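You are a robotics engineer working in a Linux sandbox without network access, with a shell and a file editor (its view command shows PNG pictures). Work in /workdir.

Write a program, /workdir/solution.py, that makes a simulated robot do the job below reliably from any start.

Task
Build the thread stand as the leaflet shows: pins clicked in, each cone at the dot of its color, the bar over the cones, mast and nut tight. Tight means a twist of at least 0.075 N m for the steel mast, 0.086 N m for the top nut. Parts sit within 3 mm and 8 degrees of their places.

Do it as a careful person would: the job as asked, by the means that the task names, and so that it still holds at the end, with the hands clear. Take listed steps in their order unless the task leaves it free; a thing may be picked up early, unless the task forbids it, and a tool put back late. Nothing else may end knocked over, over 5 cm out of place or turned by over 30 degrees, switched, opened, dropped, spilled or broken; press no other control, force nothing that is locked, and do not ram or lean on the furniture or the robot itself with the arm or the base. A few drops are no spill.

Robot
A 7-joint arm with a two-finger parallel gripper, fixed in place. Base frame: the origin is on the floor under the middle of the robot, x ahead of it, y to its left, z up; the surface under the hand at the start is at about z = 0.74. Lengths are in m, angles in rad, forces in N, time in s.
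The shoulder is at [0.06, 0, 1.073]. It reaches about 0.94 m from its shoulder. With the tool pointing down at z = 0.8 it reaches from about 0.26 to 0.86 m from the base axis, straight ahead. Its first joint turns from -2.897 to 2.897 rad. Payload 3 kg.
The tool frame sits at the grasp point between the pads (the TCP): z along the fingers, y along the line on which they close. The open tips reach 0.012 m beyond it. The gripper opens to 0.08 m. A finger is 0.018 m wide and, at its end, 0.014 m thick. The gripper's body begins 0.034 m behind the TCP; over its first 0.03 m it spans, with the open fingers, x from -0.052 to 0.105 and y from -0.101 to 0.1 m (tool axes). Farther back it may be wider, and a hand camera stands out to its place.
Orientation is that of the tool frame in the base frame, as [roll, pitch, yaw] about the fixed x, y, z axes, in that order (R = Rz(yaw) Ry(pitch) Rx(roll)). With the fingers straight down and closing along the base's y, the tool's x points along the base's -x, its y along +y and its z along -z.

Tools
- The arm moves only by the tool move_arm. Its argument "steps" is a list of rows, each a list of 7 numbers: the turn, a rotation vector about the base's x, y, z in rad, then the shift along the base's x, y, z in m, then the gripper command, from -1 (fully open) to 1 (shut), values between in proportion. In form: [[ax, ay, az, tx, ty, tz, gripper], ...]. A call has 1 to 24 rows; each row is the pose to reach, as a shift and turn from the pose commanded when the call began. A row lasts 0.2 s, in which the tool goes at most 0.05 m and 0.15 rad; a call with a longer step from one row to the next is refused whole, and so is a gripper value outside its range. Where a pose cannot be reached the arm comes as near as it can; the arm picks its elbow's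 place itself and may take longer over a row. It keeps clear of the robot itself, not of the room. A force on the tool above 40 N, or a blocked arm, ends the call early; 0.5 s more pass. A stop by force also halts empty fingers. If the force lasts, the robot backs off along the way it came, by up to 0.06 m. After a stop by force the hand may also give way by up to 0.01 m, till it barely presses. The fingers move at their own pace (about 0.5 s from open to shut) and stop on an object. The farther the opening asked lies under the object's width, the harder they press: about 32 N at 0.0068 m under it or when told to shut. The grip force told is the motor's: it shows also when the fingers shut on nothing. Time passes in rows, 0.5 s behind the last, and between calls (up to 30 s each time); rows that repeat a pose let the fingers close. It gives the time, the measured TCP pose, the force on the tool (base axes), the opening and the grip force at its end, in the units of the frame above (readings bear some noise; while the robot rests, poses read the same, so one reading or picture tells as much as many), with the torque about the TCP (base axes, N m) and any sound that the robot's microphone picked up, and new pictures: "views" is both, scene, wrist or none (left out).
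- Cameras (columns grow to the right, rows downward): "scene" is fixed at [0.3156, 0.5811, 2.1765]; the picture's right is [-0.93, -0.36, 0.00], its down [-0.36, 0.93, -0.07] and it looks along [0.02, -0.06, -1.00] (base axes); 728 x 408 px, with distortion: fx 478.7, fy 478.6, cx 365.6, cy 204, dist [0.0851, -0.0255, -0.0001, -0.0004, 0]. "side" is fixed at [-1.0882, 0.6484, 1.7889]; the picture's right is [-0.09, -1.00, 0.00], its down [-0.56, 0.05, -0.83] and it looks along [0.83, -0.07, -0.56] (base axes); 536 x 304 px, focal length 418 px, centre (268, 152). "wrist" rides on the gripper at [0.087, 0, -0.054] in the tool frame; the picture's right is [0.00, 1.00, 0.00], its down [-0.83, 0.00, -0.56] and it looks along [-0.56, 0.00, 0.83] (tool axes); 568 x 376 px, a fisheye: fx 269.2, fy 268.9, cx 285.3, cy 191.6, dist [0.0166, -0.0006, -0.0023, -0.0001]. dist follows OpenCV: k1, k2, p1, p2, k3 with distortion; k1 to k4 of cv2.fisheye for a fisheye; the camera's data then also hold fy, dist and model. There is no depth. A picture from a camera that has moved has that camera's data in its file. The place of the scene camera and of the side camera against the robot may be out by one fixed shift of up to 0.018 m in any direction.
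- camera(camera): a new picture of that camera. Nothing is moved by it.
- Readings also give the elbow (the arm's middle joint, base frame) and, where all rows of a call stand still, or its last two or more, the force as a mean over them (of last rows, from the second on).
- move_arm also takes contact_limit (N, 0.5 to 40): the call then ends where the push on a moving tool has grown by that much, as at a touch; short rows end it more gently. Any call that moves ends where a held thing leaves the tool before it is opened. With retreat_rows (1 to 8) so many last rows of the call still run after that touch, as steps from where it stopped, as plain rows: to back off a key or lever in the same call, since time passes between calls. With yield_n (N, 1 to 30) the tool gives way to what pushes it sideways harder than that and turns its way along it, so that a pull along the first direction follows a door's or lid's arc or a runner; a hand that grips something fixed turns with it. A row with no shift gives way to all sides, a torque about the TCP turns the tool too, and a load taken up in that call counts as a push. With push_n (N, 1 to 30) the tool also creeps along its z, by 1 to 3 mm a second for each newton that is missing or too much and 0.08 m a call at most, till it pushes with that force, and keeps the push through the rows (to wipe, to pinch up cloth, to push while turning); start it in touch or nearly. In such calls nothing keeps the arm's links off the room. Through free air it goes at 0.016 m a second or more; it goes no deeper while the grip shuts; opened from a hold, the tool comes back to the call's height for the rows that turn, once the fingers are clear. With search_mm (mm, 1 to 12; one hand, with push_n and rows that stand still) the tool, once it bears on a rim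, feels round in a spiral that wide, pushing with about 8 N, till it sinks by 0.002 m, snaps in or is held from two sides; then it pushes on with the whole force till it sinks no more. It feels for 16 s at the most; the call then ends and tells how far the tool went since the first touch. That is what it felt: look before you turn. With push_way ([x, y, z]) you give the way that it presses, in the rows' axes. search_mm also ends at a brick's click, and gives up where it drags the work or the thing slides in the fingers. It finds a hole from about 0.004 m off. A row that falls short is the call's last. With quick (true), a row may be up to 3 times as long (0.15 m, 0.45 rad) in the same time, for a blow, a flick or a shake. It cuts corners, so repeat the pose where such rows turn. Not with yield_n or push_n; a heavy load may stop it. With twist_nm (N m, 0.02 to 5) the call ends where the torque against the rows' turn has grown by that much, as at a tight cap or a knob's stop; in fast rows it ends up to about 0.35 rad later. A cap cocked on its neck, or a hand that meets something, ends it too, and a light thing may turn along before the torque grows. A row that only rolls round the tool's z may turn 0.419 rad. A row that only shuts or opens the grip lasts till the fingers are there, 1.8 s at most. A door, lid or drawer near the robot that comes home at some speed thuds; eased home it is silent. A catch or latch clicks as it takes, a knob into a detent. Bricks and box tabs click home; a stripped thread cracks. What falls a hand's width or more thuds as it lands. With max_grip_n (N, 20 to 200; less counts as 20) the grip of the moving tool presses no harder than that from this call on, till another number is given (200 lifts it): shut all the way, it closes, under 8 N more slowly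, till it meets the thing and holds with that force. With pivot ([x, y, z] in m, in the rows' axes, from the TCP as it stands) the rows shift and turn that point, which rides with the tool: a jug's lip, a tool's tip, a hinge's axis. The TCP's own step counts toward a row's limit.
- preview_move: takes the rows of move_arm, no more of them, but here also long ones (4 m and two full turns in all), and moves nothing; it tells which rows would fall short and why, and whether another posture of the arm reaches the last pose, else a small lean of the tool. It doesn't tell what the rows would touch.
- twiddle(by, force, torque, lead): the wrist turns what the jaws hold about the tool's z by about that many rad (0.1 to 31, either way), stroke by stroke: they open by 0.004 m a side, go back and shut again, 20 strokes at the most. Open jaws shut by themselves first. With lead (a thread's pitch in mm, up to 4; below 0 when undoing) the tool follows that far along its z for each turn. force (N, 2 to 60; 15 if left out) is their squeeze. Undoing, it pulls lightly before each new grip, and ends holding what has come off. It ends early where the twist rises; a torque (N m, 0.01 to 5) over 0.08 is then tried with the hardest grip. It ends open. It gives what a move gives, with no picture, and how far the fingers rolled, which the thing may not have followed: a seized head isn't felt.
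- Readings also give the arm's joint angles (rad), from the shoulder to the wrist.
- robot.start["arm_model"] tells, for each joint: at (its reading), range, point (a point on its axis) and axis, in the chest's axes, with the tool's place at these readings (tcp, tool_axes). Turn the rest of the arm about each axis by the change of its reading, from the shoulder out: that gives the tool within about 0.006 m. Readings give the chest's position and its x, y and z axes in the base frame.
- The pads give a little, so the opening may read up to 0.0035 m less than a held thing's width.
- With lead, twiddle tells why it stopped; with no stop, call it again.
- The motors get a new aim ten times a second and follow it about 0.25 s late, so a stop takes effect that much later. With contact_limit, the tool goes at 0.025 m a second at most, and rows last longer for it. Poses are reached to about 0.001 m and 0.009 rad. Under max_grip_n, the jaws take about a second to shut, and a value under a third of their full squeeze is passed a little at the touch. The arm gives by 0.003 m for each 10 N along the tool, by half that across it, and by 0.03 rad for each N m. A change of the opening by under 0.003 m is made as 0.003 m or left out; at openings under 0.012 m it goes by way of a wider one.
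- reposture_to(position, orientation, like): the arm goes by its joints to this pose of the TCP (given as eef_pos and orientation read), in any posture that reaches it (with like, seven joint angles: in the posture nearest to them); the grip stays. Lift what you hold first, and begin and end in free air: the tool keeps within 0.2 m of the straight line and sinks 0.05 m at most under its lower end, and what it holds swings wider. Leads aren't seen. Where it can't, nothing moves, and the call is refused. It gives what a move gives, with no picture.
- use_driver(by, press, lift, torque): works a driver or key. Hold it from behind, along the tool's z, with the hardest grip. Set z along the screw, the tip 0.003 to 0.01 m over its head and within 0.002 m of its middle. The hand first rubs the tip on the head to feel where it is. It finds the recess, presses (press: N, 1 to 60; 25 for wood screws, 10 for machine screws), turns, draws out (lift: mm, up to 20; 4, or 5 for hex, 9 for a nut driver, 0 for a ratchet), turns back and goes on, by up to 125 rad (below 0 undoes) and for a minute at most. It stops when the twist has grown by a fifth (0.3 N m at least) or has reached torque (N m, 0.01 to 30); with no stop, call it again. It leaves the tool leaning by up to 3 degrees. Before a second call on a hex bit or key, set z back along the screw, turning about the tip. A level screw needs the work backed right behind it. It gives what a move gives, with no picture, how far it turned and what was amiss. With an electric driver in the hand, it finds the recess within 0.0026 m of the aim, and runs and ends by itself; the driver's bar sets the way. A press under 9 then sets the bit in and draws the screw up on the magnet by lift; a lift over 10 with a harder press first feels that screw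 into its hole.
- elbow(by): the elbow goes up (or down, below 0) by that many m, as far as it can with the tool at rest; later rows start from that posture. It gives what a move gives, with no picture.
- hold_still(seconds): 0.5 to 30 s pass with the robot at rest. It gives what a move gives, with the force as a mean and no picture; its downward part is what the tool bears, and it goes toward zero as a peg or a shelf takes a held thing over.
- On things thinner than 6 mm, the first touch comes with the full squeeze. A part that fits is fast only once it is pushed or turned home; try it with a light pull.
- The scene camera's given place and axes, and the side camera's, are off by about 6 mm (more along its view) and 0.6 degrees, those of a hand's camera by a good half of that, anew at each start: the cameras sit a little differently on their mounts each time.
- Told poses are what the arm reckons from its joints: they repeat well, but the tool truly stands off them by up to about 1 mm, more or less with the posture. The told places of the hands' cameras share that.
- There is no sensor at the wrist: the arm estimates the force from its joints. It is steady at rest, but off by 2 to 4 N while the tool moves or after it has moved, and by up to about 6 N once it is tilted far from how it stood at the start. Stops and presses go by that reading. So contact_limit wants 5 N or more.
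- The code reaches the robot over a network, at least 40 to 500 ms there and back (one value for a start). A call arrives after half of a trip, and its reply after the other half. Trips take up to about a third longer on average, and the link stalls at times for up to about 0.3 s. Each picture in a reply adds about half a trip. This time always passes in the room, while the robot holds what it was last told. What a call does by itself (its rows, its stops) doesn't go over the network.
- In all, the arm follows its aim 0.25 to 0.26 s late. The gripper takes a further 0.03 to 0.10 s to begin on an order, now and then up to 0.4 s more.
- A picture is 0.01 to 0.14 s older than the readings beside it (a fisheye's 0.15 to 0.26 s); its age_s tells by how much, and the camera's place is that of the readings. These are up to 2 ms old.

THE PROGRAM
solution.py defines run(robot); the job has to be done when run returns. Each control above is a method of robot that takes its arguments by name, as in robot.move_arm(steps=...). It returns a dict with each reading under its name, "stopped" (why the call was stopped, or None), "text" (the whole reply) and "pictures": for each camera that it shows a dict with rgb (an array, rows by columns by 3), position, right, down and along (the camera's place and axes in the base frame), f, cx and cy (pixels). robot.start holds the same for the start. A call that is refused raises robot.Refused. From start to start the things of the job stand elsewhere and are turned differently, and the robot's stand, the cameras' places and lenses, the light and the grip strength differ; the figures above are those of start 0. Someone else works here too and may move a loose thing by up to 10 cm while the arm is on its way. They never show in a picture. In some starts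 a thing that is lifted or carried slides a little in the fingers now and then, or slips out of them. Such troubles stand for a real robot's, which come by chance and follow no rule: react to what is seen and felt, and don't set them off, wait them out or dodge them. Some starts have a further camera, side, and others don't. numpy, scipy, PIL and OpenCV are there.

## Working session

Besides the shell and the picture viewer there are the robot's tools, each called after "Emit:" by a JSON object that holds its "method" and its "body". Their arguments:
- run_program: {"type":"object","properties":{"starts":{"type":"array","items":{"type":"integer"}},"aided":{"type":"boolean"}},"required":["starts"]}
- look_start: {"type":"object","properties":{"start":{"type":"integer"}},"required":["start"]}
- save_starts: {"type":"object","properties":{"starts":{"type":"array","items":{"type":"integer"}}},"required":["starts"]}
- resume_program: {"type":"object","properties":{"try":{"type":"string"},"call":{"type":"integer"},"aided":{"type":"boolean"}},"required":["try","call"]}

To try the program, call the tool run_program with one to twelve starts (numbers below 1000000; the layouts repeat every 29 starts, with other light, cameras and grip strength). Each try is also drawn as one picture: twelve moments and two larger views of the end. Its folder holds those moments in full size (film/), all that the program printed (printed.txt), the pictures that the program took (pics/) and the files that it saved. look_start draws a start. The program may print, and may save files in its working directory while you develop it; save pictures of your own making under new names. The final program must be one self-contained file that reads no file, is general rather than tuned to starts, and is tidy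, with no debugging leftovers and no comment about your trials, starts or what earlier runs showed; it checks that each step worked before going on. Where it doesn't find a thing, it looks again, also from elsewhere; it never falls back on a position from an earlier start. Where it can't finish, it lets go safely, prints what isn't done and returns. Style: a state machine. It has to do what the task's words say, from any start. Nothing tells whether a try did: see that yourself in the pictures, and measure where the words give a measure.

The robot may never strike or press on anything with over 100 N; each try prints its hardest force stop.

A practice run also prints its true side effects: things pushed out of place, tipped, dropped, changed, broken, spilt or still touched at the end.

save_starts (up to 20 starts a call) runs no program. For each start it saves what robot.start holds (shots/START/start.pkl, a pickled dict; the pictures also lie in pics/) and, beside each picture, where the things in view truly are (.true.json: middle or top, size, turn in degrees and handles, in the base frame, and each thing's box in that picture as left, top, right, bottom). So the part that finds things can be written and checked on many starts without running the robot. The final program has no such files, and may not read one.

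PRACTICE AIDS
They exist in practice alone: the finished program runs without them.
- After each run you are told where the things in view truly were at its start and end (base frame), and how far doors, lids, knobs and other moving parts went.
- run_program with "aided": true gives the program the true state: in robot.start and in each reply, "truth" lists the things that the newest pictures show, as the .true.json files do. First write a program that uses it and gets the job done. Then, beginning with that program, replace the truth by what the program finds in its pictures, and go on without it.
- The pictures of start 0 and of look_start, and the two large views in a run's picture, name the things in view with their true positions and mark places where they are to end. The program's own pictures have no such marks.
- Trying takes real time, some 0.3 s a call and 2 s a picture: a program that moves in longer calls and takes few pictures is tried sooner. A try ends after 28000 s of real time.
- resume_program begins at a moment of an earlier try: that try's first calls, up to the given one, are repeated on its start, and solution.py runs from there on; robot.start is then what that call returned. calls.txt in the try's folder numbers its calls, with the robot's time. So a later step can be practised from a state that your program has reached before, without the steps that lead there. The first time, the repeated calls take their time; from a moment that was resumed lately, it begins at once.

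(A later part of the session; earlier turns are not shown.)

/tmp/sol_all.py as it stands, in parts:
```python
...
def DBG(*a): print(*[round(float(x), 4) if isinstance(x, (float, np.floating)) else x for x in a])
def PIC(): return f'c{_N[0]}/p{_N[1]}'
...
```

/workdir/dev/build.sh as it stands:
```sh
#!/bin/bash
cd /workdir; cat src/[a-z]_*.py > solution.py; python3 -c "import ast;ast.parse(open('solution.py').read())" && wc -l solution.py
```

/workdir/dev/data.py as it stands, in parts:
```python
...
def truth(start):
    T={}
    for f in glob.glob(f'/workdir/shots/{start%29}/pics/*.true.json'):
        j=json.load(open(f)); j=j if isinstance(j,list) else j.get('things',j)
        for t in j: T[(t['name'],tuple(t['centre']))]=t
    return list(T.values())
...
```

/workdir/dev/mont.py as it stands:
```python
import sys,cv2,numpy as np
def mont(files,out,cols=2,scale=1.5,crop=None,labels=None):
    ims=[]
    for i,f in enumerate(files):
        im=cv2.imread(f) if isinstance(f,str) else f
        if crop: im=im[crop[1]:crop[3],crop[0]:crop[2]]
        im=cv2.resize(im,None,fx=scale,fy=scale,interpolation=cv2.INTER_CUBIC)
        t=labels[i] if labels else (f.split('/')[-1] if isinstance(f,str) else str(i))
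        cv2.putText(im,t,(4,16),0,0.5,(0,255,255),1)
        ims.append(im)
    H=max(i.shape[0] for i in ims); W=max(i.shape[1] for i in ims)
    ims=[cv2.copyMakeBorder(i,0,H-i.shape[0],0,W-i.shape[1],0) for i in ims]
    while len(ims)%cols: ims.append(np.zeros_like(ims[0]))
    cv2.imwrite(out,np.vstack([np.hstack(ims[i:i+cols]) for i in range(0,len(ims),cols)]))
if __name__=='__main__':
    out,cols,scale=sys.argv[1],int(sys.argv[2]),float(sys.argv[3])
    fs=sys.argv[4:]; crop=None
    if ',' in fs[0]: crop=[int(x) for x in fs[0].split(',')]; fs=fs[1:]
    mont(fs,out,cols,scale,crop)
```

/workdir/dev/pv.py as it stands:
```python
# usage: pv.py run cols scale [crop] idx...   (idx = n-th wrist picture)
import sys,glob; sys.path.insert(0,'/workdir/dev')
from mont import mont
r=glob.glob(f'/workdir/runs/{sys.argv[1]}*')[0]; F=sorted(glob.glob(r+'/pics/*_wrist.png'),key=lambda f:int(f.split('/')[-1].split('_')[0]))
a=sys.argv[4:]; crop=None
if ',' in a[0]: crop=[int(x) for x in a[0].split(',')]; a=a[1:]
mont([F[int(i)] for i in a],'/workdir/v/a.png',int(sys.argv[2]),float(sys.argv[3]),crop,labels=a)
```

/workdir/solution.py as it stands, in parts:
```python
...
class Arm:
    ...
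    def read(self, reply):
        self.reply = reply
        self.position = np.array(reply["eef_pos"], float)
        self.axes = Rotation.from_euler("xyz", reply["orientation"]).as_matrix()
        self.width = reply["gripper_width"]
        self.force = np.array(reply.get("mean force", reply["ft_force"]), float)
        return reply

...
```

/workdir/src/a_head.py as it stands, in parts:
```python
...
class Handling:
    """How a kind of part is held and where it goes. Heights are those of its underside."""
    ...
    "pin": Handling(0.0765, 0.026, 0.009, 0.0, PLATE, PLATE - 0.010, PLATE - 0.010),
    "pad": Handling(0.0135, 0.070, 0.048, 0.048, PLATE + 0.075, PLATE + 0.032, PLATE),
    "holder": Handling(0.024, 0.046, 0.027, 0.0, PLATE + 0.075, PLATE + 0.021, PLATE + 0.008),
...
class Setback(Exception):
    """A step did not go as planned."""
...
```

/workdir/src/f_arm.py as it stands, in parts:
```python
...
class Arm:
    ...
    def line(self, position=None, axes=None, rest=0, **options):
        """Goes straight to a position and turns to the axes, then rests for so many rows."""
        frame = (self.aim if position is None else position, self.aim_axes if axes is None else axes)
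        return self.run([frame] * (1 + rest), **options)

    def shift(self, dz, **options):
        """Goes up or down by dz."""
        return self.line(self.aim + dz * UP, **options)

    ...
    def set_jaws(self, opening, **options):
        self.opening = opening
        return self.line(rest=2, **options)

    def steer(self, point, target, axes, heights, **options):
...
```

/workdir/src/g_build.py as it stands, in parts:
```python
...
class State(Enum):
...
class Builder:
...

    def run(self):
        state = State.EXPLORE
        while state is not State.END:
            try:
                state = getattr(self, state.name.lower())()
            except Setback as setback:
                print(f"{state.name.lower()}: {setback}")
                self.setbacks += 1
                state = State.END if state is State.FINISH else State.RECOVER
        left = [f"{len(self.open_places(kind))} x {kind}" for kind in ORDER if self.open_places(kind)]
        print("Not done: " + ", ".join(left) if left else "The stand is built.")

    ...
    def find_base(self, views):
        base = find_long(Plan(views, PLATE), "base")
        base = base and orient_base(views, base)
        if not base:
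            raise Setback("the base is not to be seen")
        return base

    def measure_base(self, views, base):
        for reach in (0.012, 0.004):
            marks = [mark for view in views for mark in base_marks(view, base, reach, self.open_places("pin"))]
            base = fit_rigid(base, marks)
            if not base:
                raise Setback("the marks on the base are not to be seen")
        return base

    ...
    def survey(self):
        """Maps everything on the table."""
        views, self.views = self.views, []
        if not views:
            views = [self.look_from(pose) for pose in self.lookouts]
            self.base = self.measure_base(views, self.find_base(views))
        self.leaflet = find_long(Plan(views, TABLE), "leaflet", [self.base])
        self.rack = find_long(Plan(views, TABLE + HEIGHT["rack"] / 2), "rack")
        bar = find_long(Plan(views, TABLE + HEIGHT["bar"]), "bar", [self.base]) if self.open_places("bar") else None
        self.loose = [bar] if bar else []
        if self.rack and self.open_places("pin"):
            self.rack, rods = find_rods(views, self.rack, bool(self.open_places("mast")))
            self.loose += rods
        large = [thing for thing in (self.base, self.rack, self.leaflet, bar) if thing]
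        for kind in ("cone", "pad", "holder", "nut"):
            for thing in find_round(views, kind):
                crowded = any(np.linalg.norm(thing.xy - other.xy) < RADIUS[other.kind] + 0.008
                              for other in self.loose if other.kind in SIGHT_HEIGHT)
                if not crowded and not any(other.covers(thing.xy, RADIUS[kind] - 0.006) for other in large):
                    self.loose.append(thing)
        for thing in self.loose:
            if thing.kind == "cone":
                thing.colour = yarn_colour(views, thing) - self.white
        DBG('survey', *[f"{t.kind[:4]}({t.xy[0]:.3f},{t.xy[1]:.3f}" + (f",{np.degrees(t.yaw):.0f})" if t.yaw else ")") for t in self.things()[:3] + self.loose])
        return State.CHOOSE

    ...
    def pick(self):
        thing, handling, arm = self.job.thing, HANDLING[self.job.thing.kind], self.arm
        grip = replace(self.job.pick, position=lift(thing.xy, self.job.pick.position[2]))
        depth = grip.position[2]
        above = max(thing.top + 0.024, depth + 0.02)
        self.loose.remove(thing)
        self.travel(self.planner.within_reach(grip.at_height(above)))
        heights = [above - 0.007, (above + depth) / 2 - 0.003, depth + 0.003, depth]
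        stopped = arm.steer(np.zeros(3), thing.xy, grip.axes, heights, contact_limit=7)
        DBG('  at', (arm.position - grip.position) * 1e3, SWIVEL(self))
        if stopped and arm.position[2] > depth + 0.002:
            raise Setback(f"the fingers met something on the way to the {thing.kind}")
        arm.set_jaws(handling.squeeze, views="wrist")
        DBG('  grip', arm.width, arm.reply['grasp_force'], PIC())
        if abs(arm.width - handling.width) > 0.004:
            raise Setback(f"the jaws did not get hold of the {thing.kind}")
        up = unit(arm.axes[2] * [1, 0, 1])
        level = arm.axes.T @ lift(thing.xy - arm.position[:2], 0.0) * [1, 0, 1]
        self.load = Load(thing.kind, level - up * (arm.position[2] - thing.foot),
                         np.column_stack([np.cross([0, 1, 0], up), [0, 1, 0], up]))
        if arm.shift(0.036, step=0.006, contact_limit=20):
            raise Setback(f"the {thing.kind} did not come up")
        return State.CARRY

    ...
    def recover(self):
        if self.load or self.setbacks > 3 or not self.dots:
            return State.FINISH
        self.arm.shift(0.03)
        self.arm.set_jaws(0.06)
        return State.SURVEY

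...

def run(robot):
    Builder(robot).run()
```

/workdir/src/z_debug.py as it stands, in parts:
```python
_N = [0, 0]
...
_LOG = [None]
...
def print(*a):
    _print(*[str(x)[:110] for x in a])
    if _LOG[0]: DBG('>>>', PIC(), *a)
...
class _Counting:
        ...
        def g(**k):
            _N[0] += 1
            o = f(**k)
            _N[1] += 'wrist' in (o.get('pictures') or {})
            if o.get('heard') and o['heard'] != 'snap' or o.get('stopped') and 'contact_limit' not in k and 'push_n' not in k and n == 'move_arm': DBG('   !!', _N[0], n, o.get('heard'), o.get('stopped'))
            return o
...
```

```bash
cd /workdir; ls runs; for s in 1 2 3 4; do echo "--- $s"; cat runs/013_start$s/debug.txt | cut -c1-220; done | tail -230
```

```text
003_start7
004_start0
005_start35
006_start0
007_start0
008_start0
009_start0
010_start0
011_start1
011_start18
011_start28
011_start7
011_start8
011_start9
012_start0
013_start1
013_start2
013_start3
013_start4
mount [-2.22 -4.74  4.53] [ 0.15 -0.3   0.16] views 21 az [ -6.32 107.12]
survey base(0.347,0.417,315) rack(0.251,0.715,140) leaf(0.481,0.630,324) bar(0.257,0.306,134) pin(0.319,0.657,140) pin(0.287,0.684,140) pin(0.255,0.712,140) pin(0.223,0.739,140) mast(0.184,0.773,140) cone(0.491,0.205) co
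== mast 0.0 from [0.18 0.77] r 0.78 tilt 4 merit 0.83 rel 9 -> 20
  rod 0.63
  seen [-0.53  0.04]
  at [-0.4  -0.49 -0.3 ] swivel 30
  grip 0.012 37.0 c34/p24
  base 8 (([0.03, 0.07]), (0.057384231217453716)) 
  arrive c37/p25 0.012
  base 7 (([-0.07, -0.  ]), (0.037421480162491395)) 
  over [-0.3   0.33  1.9 ] swivel -0
  lowered [ 0.05 -0.18  5.3 ] True
  quarter 4.903 None
  twiddle -0.497 19.373 None None
  twiddle -1.297 3.927 None the twist at the wrist rose to the torque asked for
  base 6 (([-0.11, -0.08]), (-0.10639555378028155)) 
  done c54/p27 250.8
== pin -0.055 from [0.32 0.66] r 0.71 tilt -30 merit 0.69 rel -119 -> 13
  rod 0.57
  seen [-0.94  0.02]
  at [ 0.33 -0.33  0.  ] swivel -16
  grip 0.0084 36.9 c64/p30
  base 7 (([ 0.56, -0.08]), (-0.011742188333992829)) 
  arrive c67/p31 0.0084
  base 6 (([-0.44,  0.54]), (-0.013783047495855212)) 
  over [0.76 0.3  2.6 ] swivel -15
  lowered [ 0.72  0.25 10.1 ] True
  search [0.16 0.99 0.8 ] None
  press 25 None [-4.48  1.69 22.85] -0.5985
  press 30 None [-4.74  1.05 28.83] -0.6
  pull 2.62 0.0 27.84
  base 6 (([ 0.08, -0.22]), (0.04573315976269147)) 
  done c83/p33 330.6
== pin 0.055 from [0.22 0.74] r 0.76 tilt -8 merit 0.69 rel 72 -> -54
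  rod 0.64
  seen [-1.18  2.12]
  at [0.21 0.09 0.3 ] swivel -22
  grip 0.0087 37.0 c92/p36
  base 5 (([-0.41, -0.09]), (-0.05547816902971714)) 
  arrive c95/p37 0.0087
  base 4 (([0.51, 0.01]), (-0.01596814384168946)) 
  over [ 0.21 -0.55  3.1 ] swivel -3
  lowered [ 0.41 -0.15  3.1 ] True
  press 25 snap [-4.34 -2.63 19.35] -0.1971
  pull 4.68 0.0 25.82
  base 5 (([-0.2 , -0.26]), (-0.1156006869422039)) 
  done c109/p39 384.9
== pin -0.125 from [0.29 0.68] r 0.72 tilt 0 merit 0.94 rel 38 -> 26
  rod 0.69
  seen [-0.31  0.73]
  at [-0.16 -0.35  0.  ] swivel -17
  grip 0.009 36.6 c118/p42
  base 3 None [[-0.3, -0.1], [-0.2, 0.1], [-0.2, 0.0]]
  arrive c120/p43 0.009
  base 3 None [[-0.3, 0.3], [-0.0, 0.3], [-0.3, 0.3]]
  over [-0.74  0.42  3.1 ] swivel -9
  lowered [-0.54  0.32  4.3 ] True
  press 25 snap [-2.99 -5.02 19.27] 0.004
  pull 5.08 0.0 24.99
  base 2 None [[1.1, -1.3], [1.2, -1.1]]
  done c134/p45 436.6
== pin 0.125 from [0.26 0.71] r 0.74 tilt 0 merit 0.94 rel 15 -> -46
  rod 0.68
  seen [0.1 0.6]
  at [0.15 0.26 0.1 ] swivel -20
  grip 0.0081 37.0 c143/p48
  base 3 None [[-0.7, 1.1], [-0.5, 1.2], [-0.7, 1.0]]
  arrive c146/p49 0.009
  base 3 None [[0.2, 0.2], [0.5, 0.0], [0.4, 0.3]]
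  over [-0.93 -0.73  2.5 ] swivel -3
  lowered [-0.63 -0.23  4.8 ] True
  press 25 snap [-3.42 -1.55 18.96] -0.0
  pull 2.43 0.0 22.74
  base 2 None [[-0.4, -0.2], [-0.4, -0.2]]
  done c160/p51 488.0
== pad -0.055 from [-0.01  0.52] r 0.52 tilt -4 merit 0.50 rel 33 -> 113
  seen [-1.05  0.76]
  at [-0.11  0.36  0.2 ] swivel -15
  grip 0.0483 2.0 c170/p54
  base 4 (([-0.22, -0.24]), (0.054879134104960064)) 
  arrive c173/p55 0.0483
  base 2 None [[-0.5, -0.2], [-0.4, -0.4]]
  over [-0.36  0.06  2.2 ] swivel -5
  lowered [0.25 0.59 0.  ] False
  base 4 (([0.41, 0.14]), (0.022523505140045995)) 
  verify [0.13 0.01]
  done c183/p57 539.4
== pad 0.055 from [0.1  0.53] r 0.53 tilt -4 merit 0.62 rel 25 -> -54
  seen [-0.19  0.8 ]
  at [0.02 0.01 0.1 ] swivel -14
   !! 192 move_arm None stopped in row 2: the held thing left the tool; the commanded pose is now the measured one
  grip 0.0471 4.2 c192/p60
  base 3 (([ 0.14, -0.22]), (0.03789440589769738)) 
  arrive c195/p61 0.0468
  base 2 None [[0.0, 0.5], [0.1, 0.3]]
  over [-0.06 -0.16  1.7 ] swivel -5
  lowered [-0.16  0.44  0.2 ] False
  base 3 (([0.09, 0.09]), (-0.005567522437023921)) 
  verify [0.2  0.65]
  done c205/p63 588.0
== pad -0.125 from [-0.09  0.58] r 0.60 tilt 0 merit 0.96 rel 25 -> 26
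  seen [-1.64  0.96]
  at [ 0.03 -0.08 -0.4 ] swivel -22
  grip 0.0486 2.6 c215/p66
   !! 217 move_arm thud stopped in row 21: the held thing left the tool; the commanded pose is now the measured one
>>> c217/p66 carry: stopped on the way (stopped in row 21: the held thing left the tool; the commanded pose is now the measured one)
>>> c219/p68 Not done: 2 x pad, 4 x holder, 4 x cone, 1 x bar, 1 x nut
--- 4
mount [-1.86  1.18 -0.47] [ 0.1  -0.26 -0.16] views 21 az [ -6.86 106.59]
survey base(0.402,0.423,316) rack(0.350,0.718,128) leaf(0.591,0.624,322) bar(0.223,0.352,128) pin(0.405,0.649,128) pin(0.379,0.682,128) pin(0.353,0.714,128) pin(0.327,0.747,128) mast(0.294,0.787,128) cone(0.509,0.201) co
== mast 0.0 from [0.29 0.79] r 0.82 tilt 16 merit 0.63 rel 5 -> 24
  rod 0.58
  seen [-0.85  0.61]
  at [ 0.3  -0.05 -0.9 ] swivel 16
  grip 0.012 34.2 c33/p24
  base 8 (([0.12, 0.04]), (-0.0032250446687826107)) 
  arrive c36/p25 0.012
  base 5 (([-0.36,  0.36]), (0.06295199612352945)) 
  over [0.2  0.09 2.2 ] swivel 0
  lowered [0.1  0.16 5.3 ] True
  quarter 5.003 None
  twiddle -2.597 19.373 None None
  twiddle -3.397 4.084 None the twist at the wrist rose to the torque asked for
  base 6 (([ 0.31, -0.54]), (-0.13456603474003412)) 
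  done c53/p27 261.2
== pin -0.055 from [0.41 0.65] r 0.74 tilt -30 merit 0.71 rel -114 -> 19
  rod 0.71
  seen [ 0.36 -0.02]
  at [-0.19 -0.35 -0.1 ] swivel -18
  grip 0.009 33.6 c63/p30
  base 7 (([-0.15,  0.13]), (0.060212307306536726)) 
  arrive c66/p31 0.009
  base 7 (([-0.03,  0.28]), (-0.010460674106770181)) 
  over [-0.44 -0.44  2.9 ] swivel -12
  lowered [-0.1 -0.3  4.3] True
  press 25 snap [-1.75 -4.82 18.36] -0.3015
  pull 5.08 0.0 22.41
  base 6 (([ 0.21, -0.29]), (0.041555464276394616)) 
  done c80/p33 329.0
== pin 0.055 from [0.38 0.68] r 0.75 tilt -30 merit 0.69 rel -116 -> -30
  rod 0.77
  seen [0.17 0.17]
  at [ 0.19 -0.28  0.1 ] swivel -11
  grip 0.0088 34.0 c90/p36
  base 6 (([-0.11, -0.23]), (0.002530894661970646)) 
  arrive c93/p37 0.0087
  base 5 (([-0.19,  0.81]), (-0.03280213516309977)) 
  over [ 0.4  -0.09  2.5 ] swivel -8
  lowered [0.65 0.05 4.5 ] True
  press 25 snap [-2.3  -5.53 19.16] 0.1009
  pull 4.73 0.0 22.97
  base 5 (([ 0.02, -0.56]), (0.005281054603855758)) 
  done c107/p39 393.0
== pin -0.125 from [0.33 0.75] r 0.79 tilt 8 merit 0.86 rel 28 -> 32
  rod 0.68
  seen [-0.15  0.21]
  at [0.57 0.22 0.4 ] swivel -13
  grip 0.0088 34.2 c117/p42
  base 3 None [[0.0, 0.1], [0.0, 0.1], [0.1, -0.0]]
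  arrive c120/p43 0.0088
  base 2 None [[-0.5, 0.2], [-0.4, 0.2]]
  over [0.08 0.09 2.1 ] swivel -7
  lowered [ 0.28 -0.01  4.5 ] True
  press 25 snap [-1.76 -5.41 18.48] 0.0058
  pull 4.48 0.0 24.19
  base 2 None [[0.2, -0.1], [0.2, -0.1]]
  done c134/p45 451.2
== pin 0.125 from [0.35 0.71] r 0.77 tilt 4 merit 0.90 rel 21 -> -52
  rod 0.71
  seen [-0.06 -0.09]
  at [0.22 0.12 0.3 ] swivel -14
  grip 0.0082 33.8 c143/p48
  base 3 None [[0.6, -0.1], [0.8, -0.1], [0.7, -0.0]]
  arrive c146/p49 0.0088
  base 3 None [[-0.1, 0.4], [0.0, 0.2], [-0.0, 0.3]]
  over [0.05 0.36 2.9 ] swivel 2
  lowered [-0.07 -0.01  4.6 ] True
  press 25 snap [-3.37 -3.09 18.5 ] -0.0992
  pull 4.14 0.0 23.12
  base 2 None [[-0.3, -0.3], [-0.3, -0.4]]
  done c160/p51 507.3
== pad -0.055 from [0.06 0.54] r 0.54 tilt -8 merit 0.65 rel 20 -> 119
  seen [-0.54 -0.19]
  at [-0.29  0.3  -0.24] swivel -11
  grip 0.0484 2.3 c170/p54
  base 4 (([-0.18, -0.35]), (0.009227799767925805)) 
  arrive c173/p55 0.0484
  base 3 (([-0.25, -0.46]), (-0.018840456522994757)) 
  over [0.13 0.01 2.8 ] swivel -3
  lowered [ 0.23  0.21 -0.6 ] False
  base 4 (([0.34, 0.74]), (0.011375757649845025)) 
  verify [-0.89 -0.06]
  done c183/p57 563.2
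== pad 0.055 from [-0.01  0.64] r 0.65 tilt -4 merit 0.62 rel 24 -> -50
  seen [-0.27 -0.15]
  at [ 0.44 -0.54  0.1 ] swivel -14
   !! 192 move_arm None stopped in row 3: the held thing left the tool; the commanded pose is now the measured one
  grip 0.0461 3.6 c192/p60
  base 3 (([-0.12,  0.21]), (0.07817106642961423)) 
  arrive c195/p61 0.0486
  base 2 None [[0.3, -0.0], [0.5, -0.3]]
  over [0.07 0.04 1.9 ] swivel 2
  lowered [-0.03  0.34  0.4 ] False
  base 3 (([-0.17, -0.2 ]), (-0.06047645945669088)) 
  verify [0.81 0.18]
  done c205/p63 618.1
== pad -0.125 from [0.11 0.68] r 0.68 tilt 0 merit 0.96 rel 24 -> 32
>>> c208/p65 inspect: the pad is no longer where it was
survey base(0.402,0.423,-44) rack(0.350,0.720,128) leaf(0.590,0.624,322) bar(0.222,0.352,128) cone(0.509,0.201) cone(0.593,0.252) cone(0.573,0.078) cone(0.714,0.219) cone(0.679,0.411) cone(0.670,0.086) pad(0.178,0.559) p
== pad -0.125 from [0.07 0.77] r 0.77 tilt 4 merit 0.94 rel 21 -> 32
  seen [-0.29 -0.55]
  at [ 0.1  -0.24 -0.3 ] swivel -6
  grip 0.0484 2.8 c236/p84
  base 2 None [[-0.2, -0.0], [-0.2, -0.0]]
  arrive c239/p85 0.0484
  base 2 None [[-0.4, 0.3], [-0.3, 0.1]]
  over [ 0.45 -0.11  2.9 ] swivel 1
  lowered [0.75 0.09 0.3 ] False
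  base 2 None [[0.5, 0.2], [0.3, 0.2]]
  verify [-0.03  0.56]
  done c249/p87 754.6
== pad 0.125 from [0.18 0.56] r 0.57 tilt -20 merit 0.79 rel 22 -> -82
  seen [ 0.01 -0.73]
  at [-0.19  0.4   0.25] swivel -1
   !! 258 move_arm None stopped in row 2: the held thing left the tool; the commanded pose is now the measured one
  grip 0.0478 1.5 c258/p90
   !! 260 move_arm None stopped in row 20: the held thing left the tool; the commanded pose is now the measured one
>>> c260/p90 carry: stopped on the way (stopped in row 20: the held thing left the tool; the commanded pose is now the measured one)
   !! 262 move_arm thud None
>>> c262/p92 Not done: 1 x pad, 4 x holder, 4 x cone, 1 x bar, 1 x nut
```

View /workdir/start0/pics/000_scene.png

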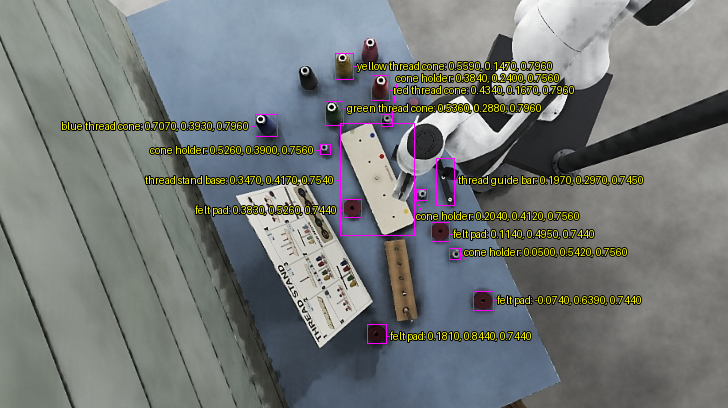

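```bash
cd /workdir; python3 - <<'E'
import sys; sys.path.insert(0,'dev')
from data import *
for t in truth(0): print(t['name'],t['centre'],t.get('size'),t.get('turn'),t.get('turn_deg'))
print(truth(0)[0].keys())
import collections
c=collections.Counter()
for s in range(29):
    T=truth(s); c[len(T)]+=1
print(c)
print(json.load(open(glob.glob('shots/0/pics/*scene.json')[0])))
E
head -5 runs/013_start3/calls.txt | cut -c1-200; sed -n 212,220p runs/013_start3/calls.txt | cut -c1-200; ls runs/013_start3
```

```text
thread stand base [0.347, 0.417, 0.754] [0.33, 0.104, 0.028] None None
felt pad [-0.074, 0.639, 0.744] [0.054, 0.054, 0.008] None None
cone holder [0.05, 0.542, 0.756] [0.032, 0.032, 0.032] None None
yellow thread cone [0.559, 0.147, 0.796] [0.051, 0.051, 0.113] None None
felt pad [0.181, 0.844, 0.744] [0.054, 0.054, 0.008] None None
cone holder [0.204, 0.412, 0.756] [0.032, 0.032, 0.032] None None
green thread cone [0.536, 0.288, 0.796] [0.051, 0.051, 0.113] None None
felt pad [0.383, 0.526, 0.744] [0.054, 0.054, 0.008] None None
cone holder [0.526, 0.39, 0.756] [0.032, 0.032, 0.032] None None
red thread cone [0.434, 0.167, 0.796] [0.051, 0.051, 0.113] None None
felt pad [0.114, 0.495, 0.744] [0.054, 0.054, 0.008] None None
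cone holder [0.384, 0.24, 0.756] [0.032, 0.032, 0.032] None None
blue thread cone [0.707, 0.393, 0.796] [0.051, 0.051, 0.113] None None
thread guide bar [0.197, 0.297, 0.745] [0.28, 0.018, 0.01] None None
spool pin [0.218, 0.592, 0.788] [0.009, 0.009, 0.085] None None
spool pin [0.197, 0.628, 0.788] [0.009, 0.009, 0.085] None None
dict_keys(['name', 'centre', 'size', 'yaw', 'tilt', 'foot_top_z', 'box'])
Counter({16: 29})
{'position': [0.3156, 0.5811, 2.1765], 'right': [-0.933, -0.3599, 0.0], 'down': [-0.3591, 0.9309, -0.0674], 'along': [0.0242, -0.0629, -0.9977], 'f': 478.7, 'cx': 365.6, 'cy': 204.0, 'fy': 478.6, 'dist': [0.0851, -0.0255, -0.0001, -0.0004, 0], 'model': 'radial', 'age_s': 0.091}
1 1.0 s move_arm
2 4.0 s move_arm
3 6.6 s move_arm
4 9.3 s move_arm
5 11.9 s move_arm
212 607.1 s move_arm
213 608.1 s move_arm
214 609.0 s move_arm
215 610.4 s move_arm
216 612.5 s move_arm
217 617.1 s move_arm
218 619.3 s move_arm
219 621.8 s move_arm
calls.txt
debug.txt
film
film.png
pics
printed.txt
solution.py
```

```bash
cd /workdir; python3 - <<'E'
s=open('src/z_debug.py').read()
i=s.index('def run(robot):')
s=s[:i]+'''import pickle, sys, types, io, base64, zlib
_CL = [Thing, Pose, Load, Job, Planner, Arm, Builder, State]
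class _P(pickle.Pickler):
    def persistent_id(s, o):
        if isinstance(o, type) and o in _CL: return o.__name__
        if isinstance(o, State): return 'State.' + o.name
        if isinstance(o, (_Counting, View)): return 'None'
    def reducer_override(s, o):
        if type(o) in _CL and not isinstance(o, State):
            d = dict(o.__dict__)
            if type(o) is Arm: d['reply'] = {k: v for k, v in d['reply'].items() if k != 'pictures'}
            return (object.__new__, (type(o),), d)
        return NotImplemented
class _U(pickle.Unpickler):
    def persistent_load(s, p): return eval(p)
def _dump(o):
    f = io.BytesIO(); _P(f).dump(o); return f.getvalue()
def _load(b): return _U(io.BytesIO(b)).load()
def CHECKPOINT(b, state):
    if _LOG[0]:
        with open('states.pkl', 'ab') as f: pickle.dump((_N[0], state.name, _dump(b), _N[1]), f)
_RESUME = None
def run(robot):
    _LOG[0] = open('debug.txt', 'w')
    r = _Counting(robot)
    if _RESUME is None:
        return Builder(r).run()
    n, name, blob, p = pickle.loads(zlib.decompress(base64.b64decode(_RESUME)))
    b = _load(blob); b.arm.robot = r; b.arm.reply = robot.start; _N[0] = n
    if 'EXPERIMENT' in globals(): return EXPERIMENT(b)
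    b.run(State[name])
'''
open('src/z_debug.py','w').write(s)
s=open('src/g_build.py').read()
s=s.replace('''    def run(self):
        state = State.EXPLORE
        while state is not State.END:
''','''    def run(self, state=State.EXPLORE):
        while state is not State.END:
            CHECKPOINT(self, state)
''')
open('src/g_build.py','w').write(s)
E
cat > dev/resume.py <<'E'
# usage: resume.py RUN [CALL [STATE] [experiment.py]] : builds solution.py that goes on from that checkpoint
import sys,pickle,glob,base64,zlib,subprocess
def states(run):
    f=open(glob.glob(f'/workdir/runs/{run}*')[0]+'/states.pkl','rb'); L=[]
    while True:
        try: L.append(pickle.load(f))
        except EOFError: return L
if __name__=='__main__':
    L=states(sys.argv[1])
    if len(sys.argv)<3: print(' '.join(f'{n}:{s[:4]}' for n,s,_,_ in L)); sys.exit()
    c=int(sys.argv[2]); want=[a for a in sys.argv[3:] if a.isupper()]
    item=[x for x in L if x[0]<=c and (not want or x[1]==want[0])][-1]
    subprocess.run('/workdir/dev/build.sh')
    with open('/workdir/solution.py','a') as f:
        f.write('\n_RESUME = %r\n'%base64.b64encode(zlib.compress(pickle.dumps(item))))
        for a in sys.argv[3:]:
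            if a.endswith('.py'): f.write(open(a).read())
    print('resume at call',item[0],item[1])
E
cat > /tmp/padexp.py <<'E'
import numpy as np
from scipy.spatial.transform import Rotation as R
def run(robot):
    st=robot.start; p=np.array(st['eef_pos']); g=[-1.0]
    def go(d,n=None,**k):
        d=np.array(d,float); n=n or max(1,int(np.ceil(np.linalg.norm(d)/0.04)))
        return robot.move_arm(steps=[[0,0,0,*(d*min(i+1,n)/n),g[0]] for i in range(n+2)],**k)
    t=np.array([-0.074,0.639,0.7535])
    go([t[0]-p[0],t[1]-p[1],0.05]); o=go([0,0,t[2]-p[2]-0.05+0.01]); o=go(t-np.array(o['eef_pos']),3,views='wrist'); print(o['eef_pos'])
    for w in (0.058,0.051,0.048,0.045,0.042,0.039,0.036,0.033,0.0,0.042,0.046,0.049,0.052):
        g[0]=1-w/0.04; o=go([0,0,0],views='wrist'); o2=go([0,0,0])
        print(w,o['gripper_width'],o['grasp_force'],o['stopped'],'|',o2['gripper_width'],o2['grasp_force'],o2['stopped'])
        if w==0.0: go([0,0,0.015],3)
E
cp /tmp/padexp.py solution.py
```

```text
(no output)
```

Emit:
{"method": "run_program", "body": {"starts": [0]}}

```text
start 0: the program ran to its end; ended at 42 s after 30 calls; force stops 0; side effects: none; picture: runs/014_start0/film.png
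truly, at the start (base frame, m): thread stand base middle [0.347, 0.417, 0.754], turned -45.0 degrees; felt pad middle [-0.074, 0.639, 0.744], turned -48.0 degrees; cone holder middle [0.05, 0.542, 0.756], turned 140.0 degrees; yellow thread cone middle [0.559, 0.147, 0.796], turned 98.0 degrees; felt pad middle [0.181, 0.844, 0.744], turned 111.0 degrees; cone holder middle [0.204, 0.412, 0.756], turned 162.0 degrees; green thread cone middle [0.536, 0.288, 0.796], turned 7.0 degrees; felt pad middle [0.383, 0.526, 0.744], turned -90.0 degrees; cone holder middle [0.526, 0.39, 0.756], turned 87.0 degrees; red thread cone middle [0.434, 0.167, 0.796], turned -24.0 degrees; felt pad middle [0.114, 0.495, 0.744], turned 24.0 degrees; cone holder middle [0.384, 0.24, 0.756], turned 45.0 degrees; blue thread cone middle [0.707, 0.393, 0.796], turned 124.0 degrees; thread guide bar middle [0.197, 0.297, 0.745], turned 128.0 degrees; spool pin middle [0.218, 0.592, 0.788], turned -60.0 degrees; spool pin middle [0.197, 0.628, 0.788], turned -60.0 degrees
truly, at the end (base frame, m): thread stand base middle [0.347, 0.417, 0.754], turned -45.0 degrees; felt pad middle [-0.074, 0.64, 0.744], turned -46.0 degrees; cone holder middle [0.05, 0.542, 0.756], turned 140.0 degrees; yellow thread cone middle [0.559, 0.147, 0.796], turned 98.0 degrees; felt pad middle [0.181, 0.844, 0.744], turned 111.0 degrees; cone holder middle [0.204, 0.412, 0.756], turned 162.0 degrees; green thread cone middle [0.536, 0.288, 0.796], turned 7.0 degrees; felt pad middle [0.383, 0.526, 0.744], turned -90.0 degrees; cone holder middle [0.526, 0.39, 0.756], turned 87.0 degrees; red thread cone middle [0.434, 0.167, 0.796], turned -24.0 degrees; felt pad middle [0.114, 0.495, 0.744], turned 24.0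 degrees; cone holder middle [0.384, 0.24, 0.756], turned 45.0 degrees; blue thread cone middle [0.707, 0.393, 0.796], turned 124.0 degrees; thread guide bar middle [0.197, 0.297, 0.745], turned 128.0 degrees; spool pin middle [0.155, 0.701, 0.788], turned -60.0 degrees; steel mast middle [0.128, 0.746, 0.858], turned -60.0 degrees
[-0.0739, 0.6394, 0.7535]
0.058 0.0579 0.1 None | 0.0579 0.0 None
0.051 0.0512 0.9 None | 0.0512 0.6 None
0.048 0.0483 0.1 stopped in row 3: the held thing left the tool; the commanded pose is now the measured one | 0.0486 2.6 None
0.045 0.0454 0.4 stopped in row 3: the held thing left the tool; the commanded pose is now the measured one | 0.0458 4.9 None
0.042 0.0435 7.4 None | 0.0435 7.5 None
0.039 0.041 11.5 None | 0.041 10.7 None
0.036 0.0394 16.7 None | 0.0394 16.4 None
0.033 0.0378 20.2 None | 0.0378 21.0 None
0.0 0.0368 28.1 None | 0.0368 28.3 None
0.042 0.0419 0.1 None | 0.0419 0.1 None
0.046 0.0458 0.1 None | 0.0458 0.1 None
0.049 0.049 0.1 None | 0.049 0.0 None
0.052 0.0518 0.1 None | 0.0518 0.1 None
```

```bash
cd /workdir; python3 dev/pv.py 014_start0 5 1.3 170,190,400,376 1 2 3 4 5 6 7 8 9 10 11 12 13 14
```

```text
(no output)
```

View /workdir/v/a.png

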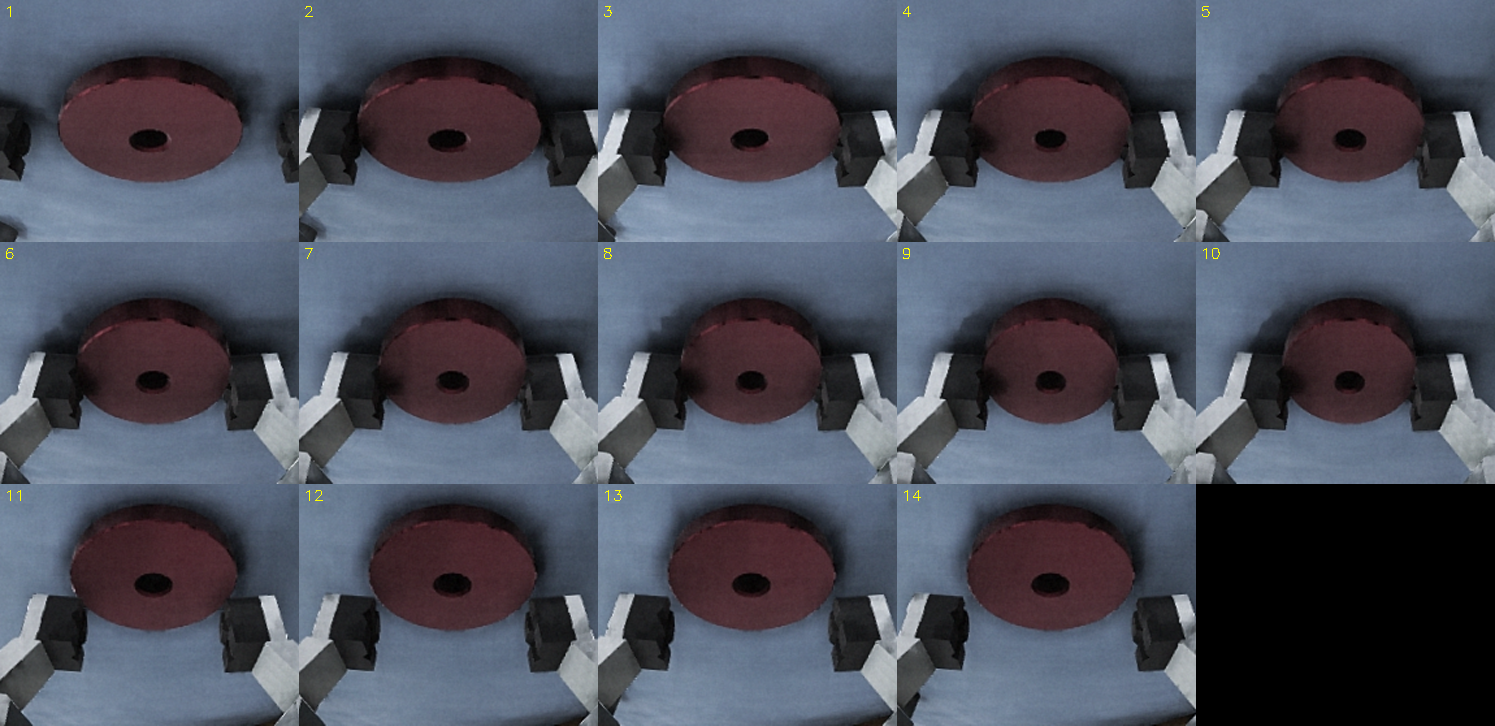

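```bash
cd /workdir; python3 - <<'E'
import re
s=open('src/a_head.py').read()
s=s.replace('Handling(0.0135, 0.070, 0.048, 0.048,','Handling(0.0135, 0.070, 0.0435, 0.042,')
open('src/a_head.py','w').write(s)
s=open('src/f_arm.py').read()
s=s.replace('''        self.opening = opening
        return self.line(rest=2, **options)
''','''        """Felt gives way in jerks, each of which ends the call, so the order is repeated till it is carried out."""
        self.opening = opening
        for _ in range(4):
            if not self.line(rest=2, **options):
                break
''')
open('src/f_arm.py','w').write(s)
s=open('src/g_build.py').read()
s=s.replace('''            self.base = self.measure_base(views, self.find_base(views))
''','''            try:
                self.base = self.measure_base(views, self.base)
            except Setback:
                self.base = self.measure_base(views, self.find_base(views))
''')
s=s.replace('''        if self.load or self.setbacks > 3 or not self.dots:
''','''        if self.load and (self.arm.width < 0.003 or self.arm.reply["grasp_force"] < 2):
            self.load = None
            self.arm.line(views="both"); DBG('  lost', PIC())
        if self.load or self.setbacks > 3 or not self.dots:
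''')
s=s.replace('''        if arm.shift(0.036, step=0.006, contact_limit=20):
            raise Setback(f"the {thing.kind} did not come up")
''','''        if arm.shift(0.036, step=0.006, contact_limit=20, views="wrist"):
            raise Setback(f"the {thing.kind} did not come up")
''')
open('src/g_build.py','w').write(s)
E
dev/build.sh
cat > dev/brief.py <<'E'
# usage: brief.py RUNPREFIX... : the noteworthy lines of debug.txt
import sys,glob,re
for pre in sys.argv[1:]:
  for r in sorted(glob.glob(f'/workdir/runs/{pre}*')):
    print('---',r.split('/')[-1]); job=''; shown=False
    for l in open(r+'/debug.txt'):
        l=l.rstrip()
        if l.startswith('=='): job=l; shown=False; continue
        if re.match(r'\s*(>>>|!!|SKIP|search|lost|\*\*)',l) or 'verify None' in l or job.startswith(('== nut','== bar')) and 'verify' in l:
            if not shown and job: print(job[:70]); shown=True
            print('  ',l.strip()[:150])
E
```

```text
1398 solution.py
```

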